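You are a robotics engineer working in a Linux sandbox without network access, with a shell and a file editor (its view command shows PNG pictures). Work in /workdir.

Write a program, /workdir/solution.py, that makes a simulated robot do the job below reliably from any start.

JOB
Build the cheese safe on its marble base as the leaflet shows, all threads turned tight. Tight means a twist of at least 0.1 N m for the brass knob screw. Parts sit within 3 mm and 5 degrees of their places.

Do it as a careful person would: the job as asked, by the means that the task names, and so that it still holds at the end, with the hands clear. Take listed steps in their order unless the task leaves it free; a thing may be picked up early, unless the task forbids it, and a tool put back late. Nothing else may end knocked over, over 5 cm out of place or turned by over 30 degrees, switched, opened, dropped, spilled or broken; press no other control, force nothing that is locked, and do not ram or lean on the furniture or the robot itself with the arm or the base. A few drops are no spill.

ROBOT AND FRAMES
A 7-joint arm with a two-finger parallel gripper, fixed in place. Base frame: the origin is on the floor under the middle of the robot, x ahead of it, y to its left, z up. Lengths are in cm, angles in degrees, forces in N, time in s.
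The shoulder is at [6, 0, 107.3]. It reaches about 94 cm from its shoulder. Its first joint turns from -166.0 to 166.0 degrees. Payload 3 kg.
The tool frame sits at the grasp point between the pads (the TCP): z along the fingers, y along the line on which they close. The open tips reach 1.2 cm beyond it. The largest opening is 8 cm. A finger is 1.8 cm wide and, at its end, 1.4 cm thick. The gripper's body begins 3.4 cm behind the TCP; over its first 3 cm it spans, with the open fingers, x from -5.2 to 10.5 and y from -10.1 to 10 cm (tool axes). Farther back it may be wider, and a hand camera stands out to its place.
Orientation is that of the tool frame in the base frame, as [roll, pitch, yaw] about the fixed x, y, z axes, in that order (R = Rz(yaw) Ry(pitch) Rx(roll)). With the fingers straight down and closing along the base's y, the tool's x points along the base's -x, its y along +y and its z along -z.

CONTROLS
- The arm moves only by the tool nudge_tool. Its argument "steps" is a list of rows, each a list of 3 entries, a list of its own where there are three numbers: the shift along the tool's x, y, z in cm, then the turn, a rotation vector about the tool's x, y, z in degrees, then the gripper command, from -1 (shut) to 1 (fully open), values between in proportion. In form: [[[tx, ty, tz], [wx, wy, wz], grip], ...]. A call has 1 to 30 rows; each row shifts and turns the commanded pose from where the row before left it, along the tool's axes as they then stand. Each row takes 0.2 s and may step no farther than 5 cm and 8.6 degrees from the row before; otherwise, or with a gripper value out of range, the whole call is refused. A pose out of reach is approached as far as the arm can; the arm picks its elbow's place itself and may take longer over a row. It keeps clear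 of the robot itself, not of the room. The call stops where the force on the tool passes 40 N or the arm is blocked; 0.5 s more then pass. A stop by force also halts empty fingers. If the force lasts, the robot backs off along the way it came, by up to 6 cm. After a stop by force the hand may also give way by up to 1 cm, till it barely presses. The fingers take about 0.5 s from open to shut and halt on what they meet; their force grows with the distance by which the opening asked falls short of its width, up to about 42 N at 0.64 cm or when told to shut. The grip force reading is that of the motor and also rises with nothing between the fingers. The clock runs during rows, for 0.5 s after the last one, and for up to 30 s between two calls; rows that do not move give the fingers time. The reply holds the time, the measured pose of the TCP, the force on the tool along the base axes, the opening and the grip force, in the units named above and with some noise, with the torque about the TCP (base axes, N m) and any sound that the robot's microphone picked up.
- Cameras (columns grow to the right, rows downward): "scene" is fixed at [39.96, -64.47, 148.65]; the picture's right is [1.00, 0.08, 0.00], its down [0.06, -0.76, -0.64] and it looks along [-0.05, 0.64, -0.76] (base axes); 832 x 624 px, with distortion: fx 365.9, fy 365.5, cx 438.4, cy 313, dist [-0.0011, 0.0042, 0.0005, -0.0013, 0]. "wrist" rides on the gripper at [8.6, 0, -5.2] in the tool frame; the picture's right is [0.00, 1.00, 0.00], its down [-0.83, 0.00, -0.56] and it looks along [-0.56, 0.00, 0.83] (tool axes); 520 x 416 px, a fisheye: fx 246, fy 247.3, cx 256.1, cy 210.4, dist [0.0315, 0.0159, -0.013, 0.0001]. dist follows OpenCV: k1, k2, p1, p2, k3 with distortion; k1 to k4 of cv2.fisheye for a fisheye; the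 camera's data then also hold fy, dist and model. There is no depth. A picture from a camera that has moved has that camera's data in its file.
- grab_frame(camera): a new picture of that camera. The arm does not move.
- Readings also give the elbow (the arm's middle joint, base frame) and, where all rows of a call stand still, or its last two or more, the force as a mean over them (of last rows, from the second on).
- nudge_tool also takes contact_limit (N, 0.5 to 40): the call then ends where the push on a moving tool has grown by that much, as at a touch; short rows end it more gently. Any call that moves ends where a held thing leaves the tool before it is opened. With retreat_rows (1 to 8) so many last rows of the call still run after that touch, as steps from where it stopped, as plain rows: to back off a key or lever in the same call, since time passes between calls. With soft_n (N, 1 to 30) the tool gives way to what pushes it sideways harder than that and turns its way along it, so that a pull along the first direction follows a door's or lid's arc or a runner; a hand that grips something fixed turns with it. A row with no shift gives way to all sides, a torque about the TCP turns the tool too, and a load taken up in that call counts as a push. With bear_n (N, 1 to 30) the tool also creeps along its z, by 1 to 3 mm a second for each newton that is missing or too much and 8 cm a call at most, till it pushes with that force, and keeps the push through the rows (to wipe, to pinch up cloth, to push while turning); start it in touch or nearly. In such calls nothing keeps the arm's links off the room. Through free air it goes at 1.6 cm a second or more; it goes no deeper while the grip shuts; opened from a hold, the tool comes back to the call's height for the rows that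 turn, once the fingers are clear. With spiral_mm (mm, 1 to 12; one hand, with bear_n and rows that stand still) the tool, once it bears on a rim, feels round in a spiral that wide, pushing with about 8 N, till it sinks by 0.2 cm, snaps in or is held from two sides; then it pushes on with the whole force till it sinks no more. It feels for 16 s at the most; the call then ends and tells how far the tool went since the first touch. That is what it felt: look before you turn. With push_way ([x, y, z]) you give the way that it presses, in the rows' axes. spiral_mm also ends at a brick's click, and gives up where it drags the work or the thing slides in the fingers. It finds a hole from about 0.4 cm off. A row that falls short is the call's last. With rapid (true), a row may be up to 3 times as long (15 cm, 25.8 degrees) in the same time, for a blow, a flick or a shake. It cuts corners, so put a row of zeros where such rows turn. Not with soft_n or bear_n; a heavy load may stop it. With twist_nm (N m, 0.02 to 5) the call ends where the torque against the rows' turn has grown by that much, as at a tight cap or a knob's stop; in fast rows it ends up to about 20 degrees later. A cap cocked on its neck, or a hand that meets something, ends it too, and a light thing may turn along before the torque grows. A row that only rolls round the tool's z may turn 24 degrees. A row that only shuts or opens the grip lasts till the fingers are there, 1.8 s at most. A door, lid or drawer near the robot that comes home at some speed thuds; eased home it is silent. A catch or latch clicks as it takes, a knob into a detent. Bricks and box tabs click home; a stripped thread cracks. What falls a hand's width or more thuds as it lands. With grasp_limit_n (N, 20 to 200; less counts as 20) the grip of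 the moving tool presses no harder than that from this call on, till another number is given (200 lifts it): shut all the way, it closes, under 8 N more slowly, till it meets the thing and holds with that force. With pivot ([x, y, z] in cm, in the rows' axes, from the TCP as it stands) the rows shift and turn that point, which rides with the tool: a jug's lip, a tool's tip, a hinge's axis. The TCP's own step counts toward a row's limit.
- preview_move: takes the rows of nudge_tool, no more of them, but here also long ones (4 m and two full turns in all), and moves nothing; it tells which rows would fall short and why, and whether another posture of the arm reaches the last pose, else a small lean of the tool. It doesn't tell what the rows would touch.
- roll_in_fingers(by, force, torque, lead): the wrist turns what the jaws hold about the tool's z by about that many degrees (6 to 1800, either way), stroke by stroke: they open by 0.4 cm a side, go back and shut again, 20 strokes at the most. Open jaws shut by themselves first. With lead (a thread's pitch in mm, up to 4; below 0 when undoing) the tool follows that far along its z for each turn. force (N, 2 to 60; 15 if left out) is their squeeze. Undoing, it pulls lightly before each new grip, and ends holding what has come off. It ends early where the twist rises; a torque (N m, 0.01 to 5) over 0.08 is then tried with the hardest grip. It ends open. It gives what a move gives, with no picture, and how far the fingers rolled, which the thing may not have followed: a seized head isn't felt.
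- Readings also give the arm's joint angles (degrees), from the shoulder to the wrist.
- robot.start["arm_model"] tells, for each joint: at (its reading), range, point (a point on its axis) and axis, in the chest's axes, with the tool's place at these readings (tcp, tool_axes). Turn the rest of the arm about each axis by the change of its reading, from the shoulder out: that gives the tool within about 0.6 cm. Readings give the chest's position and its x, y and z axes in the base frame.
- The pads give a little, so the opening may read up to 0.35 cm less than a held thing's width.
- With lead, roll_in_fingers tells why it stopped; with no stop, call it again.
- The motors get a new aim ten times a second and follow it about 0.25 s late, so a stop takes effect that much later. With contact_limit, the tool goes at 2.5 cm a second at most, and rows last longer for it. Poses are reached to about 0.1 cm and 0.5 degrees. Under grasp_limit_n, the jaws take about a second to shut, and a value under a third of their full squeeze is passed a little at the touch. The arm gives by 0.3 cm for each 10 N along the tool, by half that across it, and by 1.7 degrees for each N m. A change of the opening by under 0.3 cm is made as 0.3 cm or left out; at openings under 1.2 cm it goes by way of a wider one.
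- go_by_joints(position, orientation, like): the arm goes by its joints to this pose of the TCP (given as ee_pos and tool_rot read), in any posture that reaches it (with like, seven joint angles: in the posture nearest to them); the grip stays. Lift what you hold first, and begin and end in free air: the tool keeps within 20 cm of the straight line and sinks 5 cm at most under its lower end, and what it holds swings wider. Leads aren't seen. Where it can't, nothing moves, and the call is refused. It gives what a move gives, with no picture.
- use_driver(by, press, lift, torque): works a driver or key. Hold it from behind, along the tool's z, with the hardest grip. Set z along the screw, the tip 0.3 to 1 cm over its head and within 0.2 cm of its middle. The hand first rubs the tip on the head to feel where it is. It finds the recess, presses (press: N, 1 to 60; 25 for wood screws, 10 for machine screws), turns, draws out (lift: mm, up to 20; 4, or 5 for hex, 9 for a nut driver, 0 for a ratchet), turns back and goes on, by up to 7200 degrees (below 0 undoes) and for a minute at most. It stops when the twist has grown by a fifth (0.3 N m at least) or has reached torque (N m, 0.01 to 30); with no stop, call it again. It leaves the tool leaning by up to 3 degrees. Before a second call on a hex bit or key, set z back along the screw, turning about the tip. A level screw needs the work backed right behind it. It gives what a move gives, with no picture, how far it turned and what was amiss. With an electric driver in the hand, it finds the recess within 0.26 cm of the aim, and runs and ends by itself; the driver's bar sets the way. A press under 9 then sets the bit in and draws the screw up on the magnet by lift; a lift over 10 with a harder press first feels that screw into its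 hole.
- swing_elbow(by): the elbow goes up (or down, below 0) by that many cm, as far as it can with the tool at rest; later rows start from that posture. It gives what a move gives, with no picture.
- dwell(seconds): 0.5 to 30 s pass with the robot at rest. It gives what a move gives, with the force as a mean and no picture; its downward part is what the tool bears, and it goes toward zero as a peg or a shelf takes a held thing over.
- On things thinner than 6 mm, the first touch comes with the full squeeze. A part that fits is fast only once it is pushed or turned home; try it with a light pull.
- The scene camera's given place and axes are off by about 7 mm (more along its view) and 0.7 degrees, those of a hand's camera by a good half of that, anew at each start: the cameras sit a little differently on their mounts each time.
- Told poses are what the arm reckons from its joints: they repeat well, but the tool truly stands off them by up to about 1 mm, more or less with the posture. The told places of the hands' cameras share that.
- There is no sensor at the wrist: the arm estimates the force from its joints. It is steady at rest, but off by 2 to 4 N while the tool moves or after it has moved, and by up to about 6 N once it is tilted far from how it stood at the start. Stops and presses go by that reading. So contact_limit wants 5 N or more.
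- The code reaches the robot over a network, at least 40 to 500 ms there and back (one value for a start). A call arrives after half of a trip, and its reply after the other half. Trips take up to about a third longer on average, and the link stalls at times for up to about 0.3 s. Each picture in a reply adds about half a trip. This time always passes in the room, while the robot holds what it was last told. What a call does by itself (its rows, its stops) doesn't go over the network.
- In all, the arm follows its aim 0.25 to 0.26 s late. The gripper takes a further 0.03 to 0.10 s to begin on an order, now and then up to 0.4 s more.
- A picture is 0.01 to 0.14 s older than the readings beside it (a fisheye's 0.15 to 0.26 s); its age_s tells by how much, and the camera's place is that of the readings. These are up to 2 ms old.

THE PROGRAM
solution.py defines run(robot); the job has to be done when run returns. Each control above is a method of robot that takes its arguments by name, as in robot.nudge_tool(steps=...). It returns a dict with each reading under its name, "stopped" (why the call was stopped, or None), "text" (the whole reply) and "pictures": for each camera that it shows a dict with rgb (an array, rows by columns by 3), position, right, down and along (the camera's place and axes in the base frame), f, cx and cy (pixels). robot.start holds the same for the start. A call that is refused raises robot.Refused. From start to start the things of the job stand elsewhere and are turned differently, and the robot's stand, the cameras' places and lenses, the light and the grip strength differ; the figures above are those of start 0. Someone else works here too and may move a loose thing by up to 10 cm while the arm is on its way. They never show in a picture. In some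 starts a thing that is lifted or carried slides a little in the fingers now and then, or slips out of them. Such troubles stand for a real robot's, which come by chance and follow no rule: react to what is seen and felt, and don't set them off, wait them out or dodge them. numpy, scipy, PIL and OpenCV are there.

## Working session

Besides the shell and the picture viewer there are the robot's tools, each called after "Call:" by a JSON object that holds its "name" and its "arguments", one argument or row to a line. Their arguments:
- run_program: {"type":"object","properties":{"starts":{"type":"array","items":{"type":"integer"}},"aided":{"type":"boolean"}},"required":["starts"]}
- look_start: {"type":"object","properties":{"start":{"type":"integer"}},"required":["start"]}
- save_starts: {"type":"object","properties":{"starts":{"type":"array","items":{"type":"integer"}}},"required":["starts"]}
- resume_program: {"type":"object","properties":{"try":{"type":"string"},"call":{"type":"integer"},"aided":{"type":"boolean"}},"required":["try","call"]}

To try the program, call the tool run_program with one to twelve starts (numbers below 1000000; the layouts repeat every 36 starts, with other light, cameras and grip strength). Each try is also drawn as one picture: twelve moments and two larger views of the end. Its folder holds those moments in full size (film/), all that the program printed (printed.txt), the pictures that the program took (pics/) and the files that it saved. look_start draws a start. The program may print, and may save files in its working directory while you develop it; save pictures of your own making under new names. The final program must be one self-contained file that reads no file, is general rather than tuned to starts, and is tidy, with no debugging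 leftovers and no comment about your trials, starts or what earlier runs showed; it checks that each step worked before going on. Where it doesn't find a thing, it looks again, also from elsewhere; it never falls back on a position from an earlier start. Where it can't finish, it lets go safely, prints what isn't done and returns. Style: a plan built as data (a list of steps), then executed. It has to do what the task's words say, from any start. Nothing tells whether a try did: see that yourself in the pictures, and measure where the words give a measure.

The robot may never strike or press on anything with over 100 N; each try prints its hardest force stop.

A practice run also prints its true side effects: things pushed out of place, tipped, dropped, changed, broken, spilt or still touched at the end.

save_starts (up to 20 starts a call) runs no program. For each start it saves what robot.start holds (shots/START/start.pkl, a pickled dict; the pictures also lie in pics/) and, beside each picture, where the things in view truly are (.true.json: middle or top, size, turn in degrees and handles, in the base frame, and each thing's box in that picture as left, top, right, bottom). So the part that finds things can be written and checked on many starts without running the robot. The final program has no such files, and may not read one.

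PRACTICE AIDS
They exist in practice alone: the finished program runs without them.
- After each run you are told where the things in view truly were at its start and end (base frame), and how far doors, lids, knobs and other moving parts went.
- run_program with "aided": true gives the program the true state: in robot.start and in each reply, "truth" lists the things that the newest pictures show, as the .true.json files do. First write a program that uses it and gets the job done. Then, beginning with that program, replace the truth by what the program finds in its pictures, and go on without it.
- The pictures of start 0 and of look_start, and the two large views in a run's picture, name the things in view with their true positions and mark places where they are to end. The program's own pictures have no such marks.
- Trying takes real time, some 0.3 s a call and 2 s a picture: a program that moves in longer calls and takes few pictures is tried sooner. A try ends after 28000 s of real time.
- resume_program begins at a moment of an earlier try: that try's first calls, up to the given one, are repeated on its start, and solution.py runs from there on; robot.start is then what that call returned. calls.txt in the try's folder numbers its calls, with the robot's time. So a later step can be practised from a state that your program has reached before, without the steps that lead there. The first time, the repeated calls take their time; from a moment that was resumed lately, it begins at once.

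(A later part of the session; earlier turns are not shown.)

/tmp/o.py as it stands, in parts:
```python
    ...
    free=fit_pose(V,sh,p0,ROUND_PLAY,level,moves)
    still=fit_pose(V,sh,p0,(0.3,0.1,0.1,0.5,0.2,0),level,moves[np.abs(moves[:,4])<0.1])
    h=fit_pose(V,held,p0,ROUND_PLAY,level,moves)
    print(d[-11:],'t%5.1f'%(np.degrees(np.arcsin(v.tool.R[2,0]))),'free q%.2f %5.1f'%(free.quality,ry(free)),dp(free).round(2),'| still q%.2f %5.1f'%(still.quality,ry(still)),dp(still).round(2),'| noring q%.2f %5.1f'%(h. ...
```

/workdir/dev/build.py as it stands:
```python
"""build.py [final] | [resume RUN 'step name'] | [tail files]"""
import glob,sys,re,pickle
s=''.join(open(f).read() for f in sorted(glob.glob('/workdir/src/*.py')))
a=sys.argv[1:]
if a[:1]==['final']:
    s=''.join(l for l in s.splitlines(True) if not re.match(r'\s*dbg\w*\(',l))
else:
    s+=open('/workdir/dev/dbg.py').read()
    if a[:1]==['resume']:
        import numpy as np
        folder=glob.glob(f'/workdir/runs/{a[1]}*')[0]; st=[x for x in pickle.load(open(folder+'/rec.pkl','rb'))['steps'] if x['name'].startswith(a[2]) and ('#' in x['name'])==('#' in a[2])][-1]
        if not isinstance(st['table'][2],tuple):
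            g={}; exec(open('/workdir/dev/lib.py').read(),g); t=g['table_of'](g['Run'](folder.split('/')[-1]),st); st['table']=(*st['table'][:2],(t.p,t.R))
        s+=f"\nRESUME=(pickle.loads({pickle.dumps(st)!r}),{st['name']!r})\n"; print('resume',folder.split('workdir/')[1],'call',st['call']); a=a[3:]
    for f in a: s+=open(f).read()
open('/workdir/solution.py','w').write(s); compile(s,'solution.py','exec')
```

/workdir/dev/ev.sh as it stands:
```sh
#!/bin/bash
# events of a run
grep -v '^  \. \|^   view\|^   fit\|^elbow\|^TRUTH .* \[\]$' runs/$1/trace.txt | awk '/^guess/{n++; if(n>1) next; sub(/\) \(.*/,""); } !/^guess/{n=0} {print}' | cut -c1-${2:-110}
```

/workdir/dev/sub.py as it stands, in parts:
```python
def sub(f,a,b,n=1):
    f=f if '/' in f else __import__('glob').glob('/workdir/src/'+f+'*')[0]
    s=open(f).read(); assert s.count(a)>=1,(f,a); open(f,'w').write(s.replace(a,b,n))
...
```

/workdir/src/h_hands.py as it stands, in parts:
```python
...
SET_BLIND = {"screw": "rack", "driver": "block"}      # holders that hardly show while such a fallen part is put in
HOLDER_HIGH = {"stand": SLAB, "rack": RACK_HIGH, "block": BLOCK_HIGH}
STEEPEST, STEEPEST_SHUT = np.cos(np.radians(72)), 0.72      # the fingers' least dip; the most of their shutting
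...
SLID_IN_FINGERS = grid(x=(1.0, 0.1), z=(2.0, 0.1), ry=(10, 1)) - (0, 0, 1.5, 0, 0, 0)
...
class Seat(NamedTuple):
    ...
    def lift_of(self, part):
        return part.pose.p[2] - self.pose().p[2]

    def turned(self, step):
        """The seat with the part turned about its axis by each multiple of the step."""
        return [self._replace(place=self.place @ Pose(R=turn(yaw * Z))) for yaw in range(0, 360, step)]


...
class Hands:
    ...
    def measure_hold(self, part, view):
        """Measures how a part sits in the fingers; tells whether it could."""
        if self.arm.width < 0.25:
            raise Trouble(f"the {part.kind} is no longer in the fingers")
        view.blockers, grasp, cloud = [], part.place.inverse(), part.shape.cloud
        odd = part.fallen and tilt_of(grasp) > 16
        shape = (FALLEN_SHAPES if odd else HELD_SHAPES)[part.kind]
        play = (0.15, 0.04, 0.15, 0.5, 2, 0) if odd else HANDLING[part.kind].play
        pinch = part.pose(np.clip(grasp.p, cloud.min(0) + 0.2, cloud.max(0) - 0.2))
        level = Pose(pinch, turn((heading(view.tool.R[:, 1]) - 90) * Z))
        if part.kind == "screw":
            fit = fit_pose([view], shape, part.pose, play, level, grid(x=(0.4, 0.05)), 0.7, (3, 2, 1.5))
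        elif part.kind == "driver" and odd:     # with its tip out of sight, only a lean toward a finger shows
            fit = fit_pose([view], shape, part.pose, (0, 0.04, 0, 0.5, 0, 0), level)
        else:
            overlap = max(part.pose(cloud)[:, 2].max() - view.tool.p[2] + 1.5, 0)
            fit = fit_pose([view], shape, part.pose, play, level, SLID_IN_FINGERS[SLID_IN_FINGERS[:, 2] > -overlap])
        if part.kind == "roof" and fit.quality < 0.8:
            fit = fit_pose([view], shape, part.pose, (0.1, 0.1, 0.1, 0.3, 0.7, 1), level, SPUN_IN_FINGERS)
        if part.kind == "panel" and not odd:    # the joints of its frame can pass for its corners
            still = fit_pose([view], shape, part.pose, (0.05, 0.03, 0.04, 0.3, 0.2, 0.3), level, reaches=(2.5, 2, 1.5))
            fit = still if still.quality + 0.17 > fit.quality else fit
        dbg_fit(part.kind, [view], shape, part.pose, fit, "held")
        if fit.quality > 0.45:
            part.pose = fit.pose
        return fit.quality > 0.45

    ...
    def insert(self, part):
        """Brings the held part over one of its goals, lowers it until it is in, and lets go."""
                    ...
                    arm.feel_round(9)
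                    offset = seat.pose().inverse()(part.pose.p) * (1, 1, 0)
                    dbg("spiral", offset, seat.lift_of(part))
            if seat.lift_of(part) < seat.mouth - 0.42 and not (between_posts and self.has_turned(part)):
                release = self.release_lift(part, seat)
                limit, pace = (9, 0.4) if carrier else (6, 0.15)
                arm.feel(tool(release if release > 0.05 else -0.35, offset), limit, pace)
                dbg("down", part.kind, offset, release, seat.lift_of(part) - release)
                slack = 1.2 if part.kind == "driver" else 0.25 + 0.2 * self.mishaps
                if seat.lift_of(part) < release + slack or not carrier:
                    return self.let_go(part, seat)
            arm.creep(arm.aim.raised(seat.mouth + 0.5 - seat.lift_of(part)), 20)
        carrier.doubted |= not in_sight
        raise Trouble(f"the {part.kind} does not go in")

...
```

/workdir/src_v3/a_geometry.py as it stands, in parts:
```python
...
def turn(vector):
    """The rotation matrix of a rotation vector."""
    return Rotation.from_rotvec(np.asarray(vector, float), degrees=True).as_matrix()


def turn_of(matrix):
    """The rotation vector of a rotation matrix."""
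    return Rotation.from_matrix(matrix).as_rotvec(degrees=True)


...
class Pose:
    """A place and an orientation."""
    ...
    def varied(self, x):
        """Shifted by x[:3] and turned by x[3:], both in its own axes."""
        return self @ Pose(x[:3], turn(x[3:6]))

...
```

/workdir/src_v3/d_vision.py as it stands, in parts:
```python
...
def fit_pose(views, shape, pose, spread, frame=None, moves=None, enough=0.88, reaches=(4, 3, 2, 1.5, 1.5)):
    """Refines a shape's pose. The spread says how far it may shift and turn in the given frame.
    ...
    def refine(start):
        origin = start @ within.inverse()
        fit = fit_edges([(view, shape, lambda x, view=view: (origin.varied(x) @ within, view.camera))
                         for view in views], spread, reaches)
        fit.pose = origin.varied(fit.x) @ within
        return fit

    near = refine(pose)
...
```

```bash
cd /workdir; sed -i 's/still=fit_pose(V,sh,p0,(0.3,0.1,0.1,0.5,0.2,0),level,moves\[np.abs(moves\[:,4\])<0.1\])/still=fit_pose(V,sh,p0,(0.3,0.1,0.05,0.3,0.2,0),level,reaches=(2.5,2,1.5))/; s/h=fit_pose(V,held,p0,ROUND_PLAY,level,moves)/h=fit_pose(V,sh,p0,(0.05,0.03,0.04,0.3,0.2,0.3),level,reaches=(2.5,2,1.5))/' /tmp/o.py; python3 /tmp/o.py | awk '{print}' | cut -c1-140 | sed -n '1~2p;11p;17p'
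```

```text
061_start36 t  0.0 free q0.90   0.4 [-0.01  0.04] | still q0.87   0.0 [0.02 0.04] | noring q0.87   0.0 [0.02 0.04]
061_start39 t -0.0 free q0.85  -0.1 [ 0.05 -0.02] | still q0.84  -0.0 [ 0.05 -0.02] | noring q0.75  -0.0 [ 0.01 -0.  ]
061_start43 t -0.3 free q0.89   0.6 [-0.05  0.11] | still q0.72   0.0 [0.08 0.06] | noring q0.75   0.0 [0.04 0.07]
061_start55 t 10.1 free q0.90   0.3 [0.02 0.  ] | still q0.89   0.0 [0.03 0.01] | noring q0.90   0.0 [0.02 0.02]
063_start38 t  0.1 free q0.90   0.2 [0.   0.02] | still q0.87   0.0 [0.01 0.03] | noring q0.85   0.0 [0.01 0.02]
063_start42 t-10.2 free q0.90   3.7 [-0.12  0.1 ] | still q0.54   0.0 [0.07 0.03] | noring q0.56  -0.0 [0.03 0.04]
063_start42 t-10.2 free q0.90   3.7 [-0.12  0.1 ] | still q0.54   0.0 [0.07 0.03] | noring q0.56  -0.0 [0.03 0.04]
063_start45 t -9.7 free q0.75   0.3 [0.01 0.05] | still q0.75   0.0 [0.02 0.05] | noring q0.75   0.0 [0.01 0.05]
063_start48 t  0.5 free q0.81   0.2 [ 0.03 -0.03] | still q0.83   0.0 [ 0.03 -0.02] | noring q0.79  -0.0 [ 0.01 -0.01]
065_start50 t  0.4 free q0.96   0.0 [-0.07 -1.51] | still q0.42   0.0 [0.03 0.01] | noring q0.42  -0.0 [0.01 0.01]
065_start50 t  0.4 free q0.96   0.0 [-0.07 -1.51] | still q0.42   0.0 [0.03 0.01] | noring q0.42  -0.0 [0.01 0.01]
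065_start52 t  0.1 free q0.90   0.3 [ 0.04 -0.01] | still q0.90   0.0 [0.04 0.  ] | noring q0.92   0.0 [0.02 0.01]
065_start54 t -0.4 free q0.90   0.2 [ 0.01 -0.04] | still q0.92  -0.0 [ 0.04 -0.04] | noring q0.85   0.0 [ 0.   -0.02]
065_start57 t  0.6 free q0.84   0.4 [ 0.01 -0.01] | still q0.75   0.0 [ 0.02 -0.  ] | noring q0.77   0.0 [0. 0.]
066_start50 t -0.4 free q0.81   0.2 [-0.01  0.03] | still q0.77   0.0 [-0.    0.03] | noring q0.77   0.0 [0.   0.03]
066_start59 t-44.9 free q0.94  -0.1 [ 0.06 -0.01] | still q0.94  -0.0 [ 0.06 -0.01] | noring q0.91  -0.0 [ 0.02 -0.02]
066_start61 t -0.2 free q0.88   0.2 [0.01 0.  ] | still q0.85   0.0 [0.01 0.01] | noring q0.87   0.0 [0.01 0.01]
066_start63 t  0.2 free q0.87   0.1 [0.02 0.03] | still q0.87   0.0 [0.02 0.03] | noring q0.87   0.0 [0.02 0.03]
069_start63 t  0.2 free q0.92   0.3 [0.01 0.04] | still q0.88   0.0 [0.02 0.04] | noring q0.88   0.0 [0.01 0.04]
069_start67 t  0.1 free q0.79   0.3 [ 0.   -0.01] | still q0.76   0.0 [ 0.01 -0.01] | noring q0.77   0.0 [ 0. -0.]
069_start69 t  0.2 free q0.82   0.4 [0.01 0.  ] | still q0.84   0.0 [0.03 0.  ] | noring q0.84   0.0 [0.01 0.01]
069_start71 t -0.4 free q0.97   0.5 [-0.01  0.02] | still q0.90   0.0 [0.   0.03] | noring q0.89   0.0 [0.   0.02]
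```

```bash
cd /workdir; cat > /tmp/p.py <<'EOF'
import sys
sys.path.insert(0,'dev')
from sub import *
sub('d', """        fit.pose = origin.varied(fit.x) @ within
        return fit
""", """        found = origin.varied(fit.x) @ within
        fit.pose = Pose(found.p, turn(turn_of(found.R)))    # or rounding errors would grow from fit to fit
        return fit
""")
sub('h', """            fit = fit_pose([view], shape, part.pose, play, level, SLID_IN_FINGERS[SLID_IN_FINGERS[:, 2] > -overlap])
""", """            slid = SLID_IN_FINGERS[SLID_IN_FINGERS[:, 2] > -overlap]
            fit = fit_pose([view], shape, part.pose, play, level, slid)
            if part.kind == "sleeve" and not odd:   # the rims of its top can pass for one another, and so for a lean
                still = fit_pose([view], shape, part.pose, (0.3, 0.1, 0.1, 0.5, 0.2, 0), level, slid[slid[:, 4] == 0])
                fit = still if still.quality + 0.17 > fit.quality else fit
""")
sub('h', """                slack = 1.2 if part.kind == "driver" else 0.25 + 0.2 * self.mishaps
                if seat.lift_of(part) < release + slack or not carrier:
""", """                enough = seat.drop + 0.9 if part.kind in SLIDES_HOME else release + 0.25 + 0.2 * self.mishaps
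                if seat.lift_of(part) < enough or not carrier:
""")
sub('h', """        carrier.doubted |= not in_sight
""", """        if carrier and not in_sight:
            carrier.doubted = True
""")
sub('h', """HOLDER_HIGH = {""", """SLIDES_HOME = ("sleeve", "shelf", "driver")     # by its own weight, if it sticks on the way while it is held
HOLDER_HIGH = {""")
EOF
python3 /tmp/p.py; python3 dev/build.py; python3 dev/lint.py; python3 - <<'EOF'
exec(open('/workdir/dev/lib.py').read())
print((SLID_IN_FINGERS[:,4]==0).sum(), len(SLID_IN_FINGERS))
EOF
grep -n "def rests" -A32 src/h_hands.py; grep -n "def beds" -A22 src/h_hands.py; grep -n "\.inverse()" src/*.py | wc -l
```

```text
unused globals ['run']
unread attrs set()
undefined set()
2927 lines
861 18081
398:    def rests(self, part):
399-        """Where a part can be set down upright."""
400-        if part.kind == "panel":
401-            taken = [panel.place.p[:2] for panel in self.bench.load(part.home.carrier) if panel is not part]
402-            return [seat for slot in SLOTS if all(norm(slot - at) > 2 for at in taken)
403-                    for seat in part.home._replace(place=Pose((*slot, SEAT))).turned(180)]
404-        if part.kind == "screw":        # let go along one of the rack's slots, it comes to hang by its head
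405-            heads = [self.bench.one("rack").pose @ Pose((x, y, RACK_HIGH + 0.5), turn(yaw * Z) @ turn(dip * Y))
406-                     for dip in (0, 35, 55, 75, 90) for yaw in (0, 180) for x in (0, -3.5, 3.5) for _, y in SLOTS]
407-            return [seat for head in heads for seat in Seat(None, head @ Pose(-1.45 * Z), 1.3, 0.5).turned(90)]
408-        if part.kind == "driver":
409-            return part.home.turned(30)
410-        return [seat for spot in self.bench.free_spots(part) for seat in Seat(None, Pose(spot), 0.7).turned(30)]
411-
412-    def beds(self, part):
413-        """Where a fallen part can be laid down, or left to topple, so that a slanting hand gets at its top."""
414-        others, rule, beds = self.bench.surroundings(part), HANDLING[part.kind], []
415-        for spot, yaw in product(self.bench.free_spots(part) if rule.pinches else (), range(0, 360, 30)):
416-            tools = [Pose(spot + 2.5 * Z + 0.4 * rule.pinches[0] * toward(yaw), pointing(yaw + flip, tilt))
417-                     for flip, tilt in ((180, 38), (0, -45))]
418-            if max(self.ease([tool], rule.opening, others, 0.6) for tool in tools) > 0.6:
419-                for lean in (90, TOPPLES[part.kind]) if part.kind in TOPPLES and part.pose.lean > 130 else (90,):
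420-                    R = turn(yaw * Z) @ turn(lean * Y)
421-                    bed = Pose(spot - R @ part.shape.middle, R)
422-                    beds += Seat(None, bed.raised(spot[2] - bed(part.shape.cloud)[:, 2].min()), 0.7).turned(90)
423-        return beds
424-
425-    def options(self, part, seats):
426-        """Where a part could be taken, the best first: the given seats, or places from which to take it anew."""
427-        over = part.fallen and 15 < part.pose.lean < (165 if part.kind in SYMMETRIES else 181)
428-        if not (over and part.kind in ("post", "screw")):
429-            yield seats
430-        if part.fallen:
412:    def beds(self, part):
413-        """Where a fallen part can be laid down, or left to topple, so that a slanting hand gets at its top."""
414-        others, rule, beds = self.bench.surroundings(part), HANDLING[part.kind], []
415-        for spot, yaw in product(self.bench.free_spots(part) if rule.pinches else (), range(0, 360, 30)):
416-            tools = [Pose(spot + 2.5 * Z + 0.4 * rule.pinches[0] * toward(yaw), pointing(yaw + flip, tilt))
417-                     for flip, tilt in ((180, 38), (0, -45))]
418-            if max(self.ease([tool], rule.opening, others, 0.6) for tool in tools) > 0.6:
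419-                for lean in (90, TOPPLES[part.kind]) if part.kind in TOPPLES and part.pose.lean > 130 else (90,):
420-                    R = turn(yaw * Z) @ turn(lean * Y)
421-                    bed = Pose(spot - R @ part.shape.middle, R)
422-                    beds += Seat(None, bed.raised(spot[2] - bed(part.shape.cloud)[:, 2].min()), 0.7).turned(90)
423-        return beds
424-
425-    def options(self, part, seats):
426-        """Where a part could be taken, the best first: the given seats, or places from which to take it anew."""
427-        over = part.fallen and 15 < part.pose.lean < (165 if part.kind in SYMMETRIES else 181)
428-        if not (over and part.kind in ("post", "screw")):
429-            yield seats
430-        if part.fallen:
431-            yield self.rests(part)
432-        if over:
433-            yield self.beds(part)
434-
30
```

```bash
cd /workdir; cat > /tmp/p.py <<'EOF'
import sys
sys.path.insert(0,'dev')
from sub import *
sub('h', """        if part.kind == "driver":
            return part.home.turned(30)
""", """        if part.kind == "driver":
            return part.home.turned(30 if part.fallen or self.mishaps else 360)
""")
EOF
python3 /tmp/p.py; python3 dev/build.py; python3 dev/lint.py; grep -n "def best_seat" -A22 src/h_hands.py
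```

```text
unused globals ['run']
unread attrs set()
undefined set()
2927 lines
360:    def best_seat(self, part, grasp, seats, others, floor=-np.inf):
361-        """The easiest of the seats to reach with a grasp, with its ease; None if all are below the floor."""
362-        best = floor, None
363-        for seat in seats:
364-            up = seat.place.R[2] @ grasp.R
365-            if -up[2] > STEEPEST - 0.1 and abs(up[1]) < 0.2:
366-                tools = [seat.pose(lift) @ grasp for lift in (seat.mouth + 0.5, seat.drop)]
367-                cost = 0.0002 * abs(wrist_roll(tools[0])) + 0.003 * seat.place.lean * (part.kind == "screw")
368-                ease = self.ease(tools, HANDLING[part.kind].opening, others, best[0] + cost) - cost
369-                best = max(best, (ease, seat), key=by_first)
370-        return best
371-
372-    def best_grasp(self, part, seats, least, doubt=0.0):
373-        """The best way to take a part to one of the seats: its ease, the part's pose and the grasp from that pose.
374-
375-        The doubt is taken off the ease of getting to the part.
376-        """
377-        others = self.bench.surroundings(part)
378-        in_holder = part.kind == "screw" and not part.fallen
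379-        beside = self.bench.surroundings(part, part.carrier) if in_holder else others
380-        ups = np.array([seat.place.R[2] for seat in seats])
381-        options = [(cost + 0.0002 * abs(wrist_roll(pose @ grasp)), pose, grasp) for pose in poses_of(part)
382-                   for cost, grasp in grasps_of(part, pose) if (-ups @ grasp.R[:, 2]).max() > STEEPEST]
```

Call:
{"name": "run_program", "arguments": {
  "starts": [114,104,81,82,83,84,85,86],
  "aided": true
}}

```text
start 114: the program ran to its end; ended at 1215 s after 469 calls; force stops 0; side effects: none; picture: runs/074_start114/film.png
truly, at the start (base frame, cm): marble base middle [39.6, 39.6, 82.1], turned -45.0 degrees; beech spacer sleeve middle [61.7, 34.9, 76.1], turned 30.0 degrees; round cheese shelf middle [19.8, 46.4, 75.1], turned 147.0 degrees; grooved post middle [6.8, 60.4, 80.8], turned -61.0 degrees; grooved post middle [9.8, 55.2, 80.8], turned -61.0 degrees; grooved post middle [15.0, 58.1, 80.8], turned -61.0 degrees; grooved post middle [12.1, 63.3, 80.8], turned -61.0 degrees; gauze panel middle [48.4, 21.6, 79.7], turned -43.0 degrees; gauze panel middle [51.2, 24.5, 79.7], turned -43.0 degrees; gauze panel middle [53.9, 27.4, 79.7], turned -43.0 degrees; gauze panel middle [56.6, 30.3, 79.7], turned -43.0 degrees; green safe roof middle [32.2, 72.2, 75.4], turned 39.0 degrees; white china knob middle [44.0, 12.1, 75.0], turned -91.0 degrees; brass knob screw middle [59.6, 12.6, 78.0], turned -40.0 degrees; panel holder middle [52.5, 26.0, 75.3], turned -43.0 degrees; cross screwdriver middle [63.3, 17.0, 84.8], turned -134.0 degrees
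truly, at the end (base frame, cm): marble base middle [39.6, 39.6, 82.1], turned -45.0 degrees; beech spacer sleeve middle [39.6, 39.6, 78.3], turned -137.0 degrees; round cheese shelf middle [39.6, 39.6, 81.5], turned 128.0 degrees; grooved post middle [39.6, 29.7, 80.8], turned 45.0 degrees; grooved post middle [39.6, 49.5, 80.8], turned -135.0 degrees; grooved post middle [29.7, 39.6, 80.8], turned -45.0 degrees; grooved post middle [49.5, 39.6, 80.8], turned 135.0 degrees; gauze panel middle [34.6, 44.6, 81.1], turned 45.0 degrees; gauze panel middle [44.5, 34.7, 81.1], turned 45.0 degrees; gauze panel middle [44.5, 44.6, 81.1], turned 135.0 degrees; green safe roof middle [39.6, 39.7, 87.6], turned 45.0 degrees; white china knob middle [39.6, 39.7, 90.0], turned -41.0 degrees; brass knob screw middle [39.6, 39.6, 90.5], turned 6.0 degrees; cross screwdriver middle [63.4, 17.1, 84.8], turned -133.0 degrees; screwdriver holder middle [61.5, 14.9, 76.2], turned -40.0 degrees; panel holder middle [52.5, 26.0, 75.3], turned -43.0 degrees
slide in panel 3: it slipped out of the fingers
The cheese safe is built.

start 104: the program ran to its end; ended at 1153 s after 466 calls; force stops 0; side effects: none; picture: runs/074_start104/film.png
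truly, at the start (base frame, cm): marble base middle [39.7, 37.9, 82.1], turned -42.0 degrees; beech spacer sleeve middle [39.8, 18.6, 76.1], turned -61.0 degrees; round cheese shelf middle [18.6, 43.6, 75.1], turned -44.0 degrees; grooved post middle [5.8, 53.5, 80.8], turned -40.0 degrees; grooved post middle [10.4, 49.6, 80.8], turned -40.0 degrees; grooved post middle [14.3, 54.2, 80.8], turned -40.0 degrees; grooved post middle [9.7, 58.1, 80.8], turned -40.0 degrees; gauze panel middle [54.0, 24.3, 79.7], turned -46.0 degrees; gauze panel middle [56.9, 27.1, 79.7], turned -46.0 degrees; gauze panel middle [59.7, 29.9, 79.7], turned -46.0 degrees; gauze panel middle [62.6, 32.7, 79.7], turned -46.0 degrees; green safe roof middle [31.6, 64.8, 75.4], turned 100.0 degrees; white china knob middle [72.4, 31.8, 75.0], turned -133.0 degrees; cross screwdriver middle [53.5, 14.4, 84.8], turned -149.0 degrees; screwdriver holder middle [51.2, 12.7, 76.2], turned -55.0 degrees; panel holder middle [58.3, 28.5, 75.3], turned -46.0 degrees
truly, at the end (base frame, cm): marble base middle [39.7, 37.9, 82.1], turned -42.0 degrees; round cheese shelf middle [39.7, 37.9, 81.5], turned -87.0 degrees; grooved post middle [29.8, 37.4, 80.8], turned -42.0 degrees; grooved post middle [39.3, 47.8, 80.8], turned -133.0 degrees; grooved post middle [40.2, 27.9, 80.8], turned 48.0 degrees; grooved post middle [49.6, 38.3, 80.8], turned 137.0 degrees; gauze panel middle [34.5, 42.6, 81.1], turned 48.0 degrees; gauze panel middle [34.9, 32.7, 81.1], turned 138.0 degrees; gauze panel middle [44.8, 33.1, 81.1], turned 47.0 degrees; gauze panel middle [44.5, 43.0, 81.1], turned 138.0 degrees; green safe roof middle [39.7, 37.9, 87.6], turned 47.0 degrees; white china knob middle [39.8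, 37.9, 90.0], turned -116.0 degrees; brass knob screw middle [39.7, 37.9, 90.5], turned -167.0 degrees; cross screwdriver middle [53.4, 14.3, 84.8], turned -149.0 degrees; screwdriver holder middle [51.1, 12.7, 76.2], turned -55.0 degrees; panel holder middle [58.3, 28.5, 75.3], turned -46.0 degrees
The cheese safe is built.

start 81: the program ran to its end; ended at 1449 s after 531 calls; force stops 0; side effects: none; picture: runs/074_start81/film.png
truly, at the start (base frame, cm): marble base middle [49.4, 35.8, 82.1], turned -49.0 degrees; beech spacer sleeve middle [80.4, 21.1, 76.1], turned -31.0 degrees; round cheese shelf middle [31.3, 42.7, 75.1], turned -45.0 degrees; grooved post middle [17.6, 54.5, 80.8], turned -39.0 degrees; grooved post middle [22.2, 50.7, 80.8], turned -39.0 degrees; grooved post middle [26.0, 55.4, 80.8], turned -39.0 degrees; grooved post middle [21.3, 59.1, 80.8], turned -39.0 degrees; gauze panel middle [62.1, 20.8, 79.7], turned -45.0 degrees; gauze panel middle [65.0, 23.6, 79.7], turned -45.0 degrees; gauze panel middle [67.8, 26.4, 79.7], turned -45.0 degrees; gauze panel middle [70.6, 29.2, 79.7], turned -45.0 degrees; green safe roof middle [39.8, 62.7, 75.4], turned -137.0 degrees; white china knob middle [62.5, 43.0, 75.0], turned 72.0 degrees; cross screwdriver middle [74.8, 7.0, 84.8], turned -139.0 degrees; screwdriver holder middle [72.9, 5.0, 76.2], turned -44.0 degrees; panel holder middle [66.4, 25.0, 75.3], turned -45.0 degrees
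truly, at the end (base frame, cm): marble base middle [49.4, 35.8, 82.1], turned -49.0 degrees; beech spacer sleeve middle [49.4, 35.9, 78.3], turned -111.0 degrees; round cheese shelf middle [49.4, 35.8, 81.5], turned -88.0 degrees; grooved post middle [39.5, 36.6, 80.8], turned -49.0 degrees; grooved post middle [50.1, 45.7, 80.8], turned -139.0 degrees; grooved post middle [48.7, 26.0, 80.8], turned 40.0 degrees; grooved post middle [59.3, 35.1, 80.8], turned 131.0 degrees; gauze panel middle [44.9, 41.2, 81.1], turned 41.0 degrees; gauze panel middle [54.0, 30.5, 81.1], turned 41.0 degrees; gauze panel middle [54.7, 40.5, 81.1], turned -49.0 degrees; green safe roof middle [49.4, 35.8, 87.6], turned -139.0 degrees; white china knob middle [49.4, 35.8, 90.0], turned -61.0 degrees; brass knob screw middle [49.4, 35.8, 90.5], turned -5.0 degrees; cross screwdriver middle [74.6, 7.0, 84.8], turned -139.0 degrees; screwdriver holder middle [72.7, 4.9, 76.2], turned -44.0 degrees; panel holder middle [66.4, 25.0, 75.3], turned -45.0 degrees
set post 1: it slipped out of the fingers
tighten the screw: the screwdriver has shifted in the fingers
The cheese safe is built.

start 82: the program ran to its end; ended at 1182 s after 457 calls; force stops 0; side effects: none; picture: runs/074_start82/film.png
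truly, at the start (base frame, cm): marble base middle [42.7, 42.7, 82.1], turned 129.0 degrees; beech spacer sleeve middle [49.0, 26.8, 76.1], turned -106.0 degrees; round cheese shelf middle [27.4, 53.5, 75.1], turned -41.0 degrees; grooved post middle [11.4, 64.7, 80.8], turned -50.0 degrees; grooved post middle [15.2, 60.1, 80.8], turned -50.0 degrees; grooved post middle [19.8, 64.0, 80.8], turned -50.0 degrees; grooved post middle [15.9, 68.5, 80.8], turned -50.0 degrees; gauze panel middle [60.7, 47.5, 79.7], turned -34.0 degrees; gauze panel middle [63.0, 50.8, 79.7], turned -34.0 degrees; gauze panel middle [65.2, 54.1, 79.7], turned -34.0 degrees; gauze panel middle [67.5, 57.4, 79.7], turned -34.0 degrees; green safe roof middle [34.1, 73.6, 75.4], turned -126.0 degrees; white china knob middle [59.1, 29.6, 75.0], turned -154.0 degrees; brass knob screw middle [62.1, 20.7, 78.0], turned -72.0 degrees; post holder middle [15.6, 64.3, 75.1], turned -50.0 degrees
truly, at the end (base frame, cm): marble base middle [42.7, 42.7, 82.1], turned 129.0 degrees; round cheese shelf middle [42.7, 42.6, 81.5], turned -62.0 degrees; grooved post middle [32.8, 43.7, 80.8], turned -51.0 degrees; grooved post middle [43.8, 52.5, 80.8], turned -141.0 degrees; grooved post middle [41.5, 32.8, 80.8], turned 38.0 degrees; grooved post middle [52.5, 41.5, 80.8], turned 128.0 degrees; gauze panel middle [38.3, 48.1, 81.1], turned 39.0 degrees; gauze panel middle [47.0, 37.2, 81.1], turned 38.0 degrees; gauze panel middle [48.1, 47.0, 81.1], turned 129.0 degrees; green safe roof middle [42.7, 42.7, 87.6], turned -142.0 degrees; white china knob middle [42.7, 42.6, 90.0], turned 153.0 degrees; brass knob screw middle [42.7, 42.7, 90.5], turned -162.0 degrees; cross screwdriver middle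 [67.6, 22.5, 84.8], turned -168.0 degrees; screwdriver holder middle [64.9, 21.6, 76.2], turned -72.0 degrees; panel holder middle [61.6, 49.6, 75.3], turned -35.0 degrees
The cheese safe is built.

start 83: the program ran to its end; ended at 1310 s after 532 calls; force stops 0; side effects: none; picture: runs/074_start83/film.png
truly, at the start (base frame, cm): marble base middle [52.1, 52.4, 82.1], turned -50.0 degrees; beech spacer sleeve middle [72.9, 57.1, 76.1], turned -143.0 degrees; round cheese shelf middle [30.2, 55.0, 75.1], turned -46.0 degrees; grooved post middle [14.2, 65.5, 80.8], turned -49.0 degrees; grooved post middle [18.1, 61.0, 80.8], turned -49.0 degrees; grooved post middle [22.6, 64.9, 80.8], turned -49.0 degrees; grooved post middle [18.7, 69.4, 80.8], turned -49.0 degrees; gauze panel middle [60.9, 31.0, 79.7], turned -41.0 degrees; gauze panel middle [63.5, 34.0, 79.7], turned -41.0 degrees; gauze panel middle [66.1, 37.0, 79.7], turned -41.0 degrees; gauze panel middle [68.7, 40.0, 79.7], turned -41.0 degrees; green safe roof middle [35.0, 82.5, 75.4], turned 169.0 degrees; white china knob middle [65.0, 15.5, 75.0], turned 132.0 degrees; brass knob screw middle [79.7, 28.2, 78.0], turned -53.0 degrees; panel holder middle [64.8, 35.5, 75.3], turned -41.0 degrees
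truly, at the end (base frame, cm): marble base middle [52.4, 55.6, 82.1], turned -50.0 degrees; beech spacer sleeve middle [52.4, 55.6, 78.3], turned 138.0 degrees; round cheese shelf middle [52.4, 55.6, 81.5], turned -57.0 degrees; grooved post middle [42.5, 56.4, 80.8], turned -49.0 degrees; grooved post middle [51.6, 45.7, 80.8], turned 40.0 degrees; grooved post middle [62.2, 54.8, 80.8], turned 130.0 degrees; gauze panel middle [47.0, 51.1, 81.1], turned 130.0 degrees; gauze panel middle [56.9, 50.3, 81.1], turned 41.0 degrees; gauze panel middle [57.7, 60.1, 81.1], turned 130.0 degrees; green safe roof middle [52.4, 55.6, 87.6], turned 41.0 degrees; white china knob middle [52.3, 55.6, 90.0], turned 172.0 degrees; brass knob screw middle [52.4, 55.6, 90.5], turned -165.0 degrees; cross screwdriver middle [84.8, 31.8, 84.8], turned 54.0 degrees; screwdriver holder middle [82.2, 30.1, 76.2], turned -52.0 degrees; panel holder middle [64.8, 35.5, 75.3], turned -41.0 degrees
The cheese safe is built.

start 84: the program ran to its end; ended at 1123 s after 300 calls; force stops 0; side effects: none; picture: runs/074_start84/film.png
truly, at the start (base frame, cm): marble base middle [44.5, 50.3, 82.1], turned -51.0 degrees; beech spacer sleeve middle [36.2, 37.9, 76.1], turned -70.0 degrees; round cheese shelf middle [20.7, 59.1, 75.1], turned 18.0 degrees; grooved post middle [6.6, 70.6, 80.8], turned -44.0 degrees; grooved post middle [10.9, 66.4, 80.8], turned -44.0 degrees; grooved post middle [15.1, 70.7, 80.8], turned -44.0 degrees; grooved post middle [10.8, 74.9, 80.8], turned -44.0 degrees; gauze panel middle [57.0, 34.2, 79.7], turned -46.0 degrees; gauze panel middle [59.9, 36.9, 79.7], turned -46.0 degrees; gauze panel middle [62.7, 39.7, 79.7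], turned -46.0 degrees; gauze panel middle [65.6, 42.5, 79.7], turned -46.0 degrees; green safe roof middle [33.2, 77.7, 75.4], turned 58.0 degrees; white china knob middle [48.8, 26.4, 75.0], turned 114.0 degrees; post holder middle [10.9, 70.6, 75.1], turned -44.0 degrees
truly, at the end (base frame, cm): marble base middle [44.5, 50.3, 82.1], turned -51.0 degrees; beech spacer sleeve middle [47.0, 47.3, 77.4], turned -142.0 degrees; round cheese shelf middle [20.7, 59.1, 75.1], turned 18.0 degrees; grooved post middle [6.6, 70.6, 80.8], turned -44.0 degrees; grooved post middle [10.9, 66.4, 80.8], turned -44.0 degrees; grooved post middle [15.1, 70.7, 80.8], turned -44.0 degrees; grooved post middle [10.8, 74.9, 80.8], turned -44.0 degrees; gauze panel middle [57.0, 34.2, 79.7], turned -46.0 degrees; gauze panel middle [59.9, 36.9, 79.7], turned -46.0 degrees; gauze panel middle [62.7, 39.7, 79.7], turned -46.0 degrees; gauze panel middle [65.6, 42.5, 79.7], turned -46.0 degrees; green safe roof middle [33.2, 77.7, 75.4], turned 58.0 degrees; white china knob middle [48.8, 26.4, 75.0], turned 114.0 degrees; brass knob screw middle [60.3, 18.3, 78.0], turned -63.0 degrees; panel holder middle [61.3, 38.3, 75.3], turned -46.0 degrees; leaflet middle [71.7, 61.9, 87.3], turned -40.0 degrees
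slide the sleeve over the rod: it slipped out of the fingers
slide the sleeve over the rod: the hand cannot get at the sleeve
slide the sleeve over the rod: the hand cannot get at the sleeve
slide the sleeve over the rod: the hand cannot get at the sleeve
slide the sleeve over the rod: the hand cannot get at the sleeve
slide the sleeve over the rod: the hand cannot get at the sleeve
slide the sleeve over the rod: the hand cannot get at the sleeve
slide the sleeve over the rod: the hand cannot get at the sleeve
slide the sleeve over the rod: the hand cannot get at the sleeve
slide the sleeve over the rod: the hand cannot get at the sleeve
slide the sleeve over the rod: the hand cannot get at the sleeve
slide the sleeve over the rod: the hand cannot get at the sleeve
Not done: slide the sleeve over the rod; slide the shelf over the rod; make room to work; see how the posts are turned; set post 1; set post 2; set post 3; set post 4; check the posts; slide in panel 1; slide in panel 2; slide in panel 3; slide in panel 4; put on the roof; put on the knob; run the screw into the knob; tighten the screw; put the screwdriver back; push its block back.

start 85: the program ran to its end; ended at 1301 s after 442 calls; force stops 0; side effects: none; picture: runs/074_start85/film.png
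truly, at the start (base frame, cm): marble base middle [52.2, 50.9, 82.1], turned -49.0 degrees; beech spacer sleeve middle [41.5, 40.3, 76.1], turned 65.0 degrees; round cheese shelf middle [30.4, 56.2, 75.1], turned 117.0 degrees; grooved post middle [13.9, 67.7, 80.8], turned -58.0 degrees; grooved post middle [17.0, 62.6, 80.8], turned -58.0 degrees; grooved post middle [22.2, 65.7, 80.8], turned -58.0 degrees; grooved post middle [19.0, 70.9, 80.8], turned -58.0 degrees; gauze panel middle [63.2, 33.0, 79.7], turned -43.0 degrees; gauze panel middle [65.9, 35.9, 79.7], turned -43.0 degrees; gauze panel middle [68.6, 38.9, 79.7], turned -43.0 degrees; gauze panel middle [71.3, 41.8, 79.7], turned -43.0 degrees; green safe roof middle [41.6, 75.1, 75.4], turned 104.0 degrees; white china knob middle [62.4, 15.7, 75.0], turned 101.0 degrees; post holder middle [18.0, 66.7, 75.1], turned -58.0 degrees
truly, at the end (base frame, cm): marble base middle [52.2, 50.9, 82.1], turned -49.0 degrees; beech spacer sleeve middle [52.2, 50.8, 78.3], turned 76.0 degrees; round cheese shelf middle [52.2, 50.9, 81.5], turned 92.0 degrees; grooved post middle [51.5, 41.0, 80.8], turned 41.0 degrees; grooved post middle [42.3, 51.5, 80.8], turned -49.0 degrees; grooved post middle [62.1, 50.1, 80.8], turned 131.0 degrees; gauze panel middle [47.6, 56.1, 81.1], turned 41.0 degrees; gauze panel middle [47.0, 46.2, 81.1], turned 131.0 degrees; gauze panel middle [56.8, 45.6, 81.1], turned 41.0 degrees; gauze panel middle [57.5, 55.4, 81.1], turned 131.0 degrees; green safe roof middle [52.2, 50.9, 87.6], turned 131.0 degrees; white china knob middle [52.2, 50.9, 90.0], turned 140.0 degrees; brass knob screw middle [52.2, 50.9, 90.5], turned -7.0 degrees; cross screwdriver middle [74.8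, 22.7, 84.8], turned -156.0 degrees; screwdriver holder middle [73.2, 20.6, 76.2], turned -33.0 degrees; panel holder middle [67.3, 37.4, 75.3], turned -43.0 degrees
The cheese safe is built.

start 86: the program ran to its end; ended at 1136 s after 457 calls; force stops 0; side effects: none; picture: runs/074_start86/film.png
truly, at the start (base frame, cm): marble base middle [40.4, 54.5, 82.1], turned 141.0 degrees; beech spacer sleeve middle [59.7, 13.1, 76.1], turned 38.0 degrees; round cheese shelf middle [17.8, 58.4, 75.1], turned -66.0 degrees; grooved post middle [2.5, 69.9, 80.8], turned -51.0 degrees; grooved post middle [6.3, 65.2, 80.8], turned -51.0 degrees; grooved post middle [11.0, 69.0, 80.8], turned -51.0 degrees; grooved post middle [7.2, 73.7, 80.8], turned -51.0 degrees; gauze panel middle [44.0, 30.0, 79.7], turned -51.0 degrees; gauze panel middle [47.1, 32.5, 79.7], turned -51.0 degrees; gauze panel middle [50.2, 35.1, 79.7], turned -51.0 degrees; gauze panel middle [53.3, 37.6, 79.7], turned -51.0 degrees; green safe roof middle [27.8, 76.9, 75.4], turned -132.0 degrees; white china knob middle [30.5, 44.0, 75.0], turned 156.0 degrees; brass knob screw middle [63.9, 23.9, 78.0], turned -43.0 degrees; post holder middle [6.7, 69.4, 75.1], turned -51.0 degrees
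truly, at the end (base frame, cm): marble base middle [40.4, 54.5, 82.1], turned 141.0 degrees; beech spacer sleeve middle [40.4, 54.4, 78.3], turned 90.0 degrees; round cheese shelf middle [40.4, 54.5, 81.5], turned -80.0 degrees; grooved post middle [41.5, 44.6, 80.8], turned 51.0 degrees; grooved post middle [30.6, 53.3, 80.8], turned -39.0 degrees; grooved post middle [50.3, 55.6, 80.8], turned 141.0 degrees; gauze panel middle [36.0, 48.9, 81.1], turned 141.0 degrees; gauze panel middle [45.8, 50.0, 81.1], turned 51.0 degrees; gauze panel middle [44.8, 59.9, 81.1], turned 141.0 degrees; green safe roof middle [40.5, 54.5, 87.6], turned -129.0 degrees; white china knob middle [40.4, 54.4, 90.0], turned 175.0 degrees; brass knob screw middle [40.4, 54.5, 90.5], turned -156.0 degrees; cross screwdriver middle [67.8, 28.2, 84.8], turned -137.0 degrees; screwdriver holder middle [65.9, 26.1, 76.2], turned -43.0 degrees; panel holder middle [48.6, 33.8, 75.3], turned -51.0 degrees; leaflet middle [67.4, 68.5, 87.3], turned -55.0 degrees
The cheese safe is built.
```

```bash
cd /workdir; bash dev/ev.sh 074_start84 170 | head -60; python3 dev/sum.py 074 | cut -c1-170 | grep -v start84 | head -60
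```

```text
STEP find the base call 0 cpu 1
find base [(1.87, array([44.32, 49.59, 73.84]))]
calibration [ 0.32  0.51 -0.03 -0.33  0.15 -0.24  0.59  0.5   0.13  0.25  0.08 -0.01] 0.97 [44.32 49.59 73.84]
calibration [ 0.32  0.54 -0.08 -0.32  0.15 -0.23  0.    0.01 -0.01  0.    0.09 -0.02] 0.96 [44.47 50.35 74.05]
STEP find the parts call 41 cpu 6
table 0.76 [54.45 61.77 74.04] 135.11
find roof [(1.81, array([33.11, 77.77, 74.04]))]
find rack [(1.57, array([61.26, 38.4 , 74.04])), (1.2, array([59.04, 40.71, 74.04])), (1.22, array([58.64, 35.86, 74.04]))]
find block [(2.13, array([63.  , 19.74, 74.04]))]
find stand [(1.28, array([10.84, 70.58, 74.04]))]
find shelf [(1.52, array([20.63, 59.15, 74.04]))]
find leaflet [(2.06, array([65.57, 54.76, 74.04]))]
find knob [(1.58, array([48.88, 26.36, 74.04]))]
find sleeve [(1.58, array([36.2 , 37.97, 74.04]))]
STEP slide the sleeve over the rod call 41 cpu 31
grasp sleeve yaw 50.0 tilt 0.0 (1.0, 0.0, 0.0) [0.  0.  3.3] to base 0.0
width sleeve 2.35
TROUBLE slide the sleeve over the rod it slipped out of the fingers
SNAP slide the sleeve over the rod#3 call 54
TRACE sleeve [44.56 50.17 74.34]
TRUTH sleeve [([47.0, 47.3, 77.4], -142.0, 90)]
guess sleeve (0.54, 0.75) 373 [47.07 47.31 77.37] 90.39 (0.31, 0.75, 0.72, 0.73
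TRUTH sleeve [([47.0, 47.3, 77.4], -142.0, 90)]
TROUBLE slide the sleeve over the rod the hand cannot get at the sleeve
SNAP slide the sleeve over the rod#4 call 78
TRACE sleeve [48.33 45.68 74.34]
TRUTH sleeve [([47.0, 47.3, 77.4], -142.0, 90)]
guess sleeve (0.54, 0.81) 386 [47.   47.38 77.37] 91.12 (0.36, 0.76, 0.81, 0.74
TRUTH sleeve [([47.0, 47.3, 77.4], -142.0, 90)]
TROUBLE slide the sleeve over the rod the hand cannot get at the sleeve
SNAP slide the sleeve over the rod#5 call 100
TRACE sleeve [45.76 48.98 74.34]
TRUTH sleeve [([47.0, 47.3, 77.4], -142.0, 90)]
guess sleeve (0.55, 0.78) 373 [47.07 47.3  77.38] 90.28 (0.41, 0.78, 0.76, 0.75
TRUTH sleeve [([47.0, 47.3, 77.4], -142.0, 90)]
TROUBLE slide the sleeve over the rod the hand cannot get at the sleeve
SNAP slide the sleeve over the rod#6 call 124
TRACE sleeve [48.32 45.66 74.34]
TRUTH sleeve [([47.0, 47.3, 77.4], -142.0, 90)]
guess sleeve (0.54, 0.8) 391 [47.01 47.39 77.39] 91.75 (0.43, 0.7, 0.8, 0.8
TRUTH sleeve [([47.0, 47.3, 77.4], -142.0, 90)]
TROUBLE slide the sleeve over the rod the hand cannot get at the sleeve
SNAP slide the sleeve over the rod#7 call 145
TRACE sleeve [45.76 48.98 74.34]
TRUTH sleeve [([47.0, 47.3, 77.4], -142.0, 90)]
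guess sleeve (0.53, 0.78) 374 [47.02 47.36 77.37] 89.88 (0.38, 0.77, 0.78, 0.78
TRUTH sleeve [([47.0, 47.3, 77.4], -142.0, 90)]
TROUBLE slide the sleeve over the rod the hand cannot get at the sleeve
SNAP slide the sleeve over the rod#8 call 169
TRACE sleeve [48.31 45.68 74.34]
TRUTH sleeve [([47.0, 47.3, 77.4], -142.0, 90)]
guess sleeve (0.53, 0.77) 389 [47.01 47.37 77.37] 90.29 (0.31, 0.76, 0.77, 0.77
TRUTH sleeve [([47.0, 47.3, 77.4], -142.0, 90)]
TROUBLE slide the sleeve over the rod the hand cannot get at the sleeve
SNAP slide the sleeve over the rod#9 call 191
TRACE sleeve [48.31 45.69 74.34]
TRUTH sleeve [([47.0, 47.3, 77.4], -142.0, 90)]
guess sleeve (0.54, 0.78) 385 [47.01 47.37 77.36] 90.98 (0.34, 0.75, 0.74, 0.78
TRUTH sleeve [([47.0, 47.3, 77.4], -142.0, 90)]
TROUBLE slide the sleeve over the rod the hand cannot get at the sleeve
== 074_start104 last: take the hand away 465 stuck {'set post 2': 1, 'set post 3': 5, 'set post 4': 1}
    [find the base] elbow 4.76
    [find the base] elbow 4.25
    [find the parts] table 0.76 [50.71 51.26 74.06] 135.26
    [see how the posts are turned] grooves 0
    ...
    [slide in panel 4] turned? True (0.1, 0.04)
    [put on the roof] down roof [0. 0. 0.] 0 2.66
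    [put on the roof] down roof [0. 0. 0.] 0 2.69
    [tighten the screw] driven 129.0 the twist has grown -0.04
== 074_start114 last: take the hand away 468 stuck {'put on the knob': 1}
    [find the parts] table 0.66 [50.9 51.06 74.01] 134.66
    [see how the posts are turned] grooves 0
    [see how the posts are turned] grooves 0
    [see how the posts are turned] grooves 0
    ...
    [put on the knob] spiral [-0.09 -0.11 0. ] 0.09
    [run the screw into the knob] elbow 12.67
    [run the screw into the knob] elbow 11.6
    [tighten the screw] driven 99.0 the twist has grown -0.08
== 074_start81 last: take the hand away 530 stuck {'set post 3': 2}
    [find the base] elbow 5.21
    [find the parts] table 0.85 [61.56 47.42 74.01] 135.0
    [see how the posts are turned] grooves 0
    [see how the posts are turned] grooves 0
    ...
    [tighten the screw] fit402 held driver q0.72 n83 [0.98, 1.02, -0.04, 4.0, -3.82, 0.0]  T [ 0.41 0.34 -0.15] -103 tilt 93
    [tighten the screw] call 512: turned: 190.0
    [tighten the screw] driven 190.0 None 0.5
    [tighten the screw] driven 42.0 the twist has grown -0.02
== 074_start82 last: take the hand away 456 stuck {'set post 3': 2, 'put on the knob': 1}
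    [find the parts] table 0.83 [58.03 58.11 74.02] 135.01
    [see how the posts are turned] grooves 0
    [see how the posts are turned] grooves 0
    [see how the posts are turned] grooves 0
    ...
    [put on the knob] spiral [ 0.08 -0.17 0. ] 0.08
    [tighten the screw] call 438: it turns no further turned: 445.0
    [tighten the screw] driven 445.0 it turns no further 0.34
    [tighten the screw] driven 26.0 the twist has grown -0.08
== 074_start83 last: take the hand away 531 stuck {'set post 3': 5, 'put the screwdriver back': 9}
    [find the parts] table 0.71 [61.4 61.82 74.04] 135.23
    [slide the sleeve over the rod] make way base [0. 4. 0.] 0.82 -0.41
    [slide the sleeve over the rod] slide base [0. 4. 0.] 1.0 0.0
    [slide the sleeve over the rod] MOVED base [52.1 52.4 82.1] -> [52.4 55.6 82.1] calls 48 49
    ...
    [put the screwdriver back] fit195 held driver q0.64 n81 [0.37, 0.26, -0.0, 0.66, -0.92, -0.0]  T [-0.21 -0.19 0.37] 94 tilt 84
    [put the screwdriver back] down driver [0.2 0. 0. ] 0.0 0.31
    [push its block back] slide block [ 5.14 3.13 -0. ] 0.9 15.0
    [push its block back] MOVED block [77. 27. 76.2] -> [82.2 30.1 76.3] calls 526 527
    [find the parts] table 0.76 [54.45 61.77 74.04] 135.11
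    [slide the sleeve over the rod] call 52: stopped in row 23: the held thing left the tool; the commanded pose is now the measured on heard: thud
    [slide the sleeve over the rod] TROUBLE slide the sleeve over the rod it slipped out of the fingers
    [slide the sleeve over the rod] SNAP slide the sleeve over the rod#3 call 54
    ...
    [slide the sleeve over the rod] elbow 4.32
    [slide the sleeve over the rod] guess sleeve (0.53, 0.77) 369 [47. 47.36 77.36] 89.27 (0.38, 0.77, 0.77, 0.76, 0.76) (0.0, 89.0, 89.0, 89.0, 89.0)
    [slide the sleeve over the rod] TRUTH sleeve [([47.0, 47.3, 77.4], -142.0, 90)]
    [slide the sleeve over the rod] TROUBLE slide the sleeve over the rod the hand cannot get at the sleeve
== 074_start85 last: take the hand away 441 stuck {}
```

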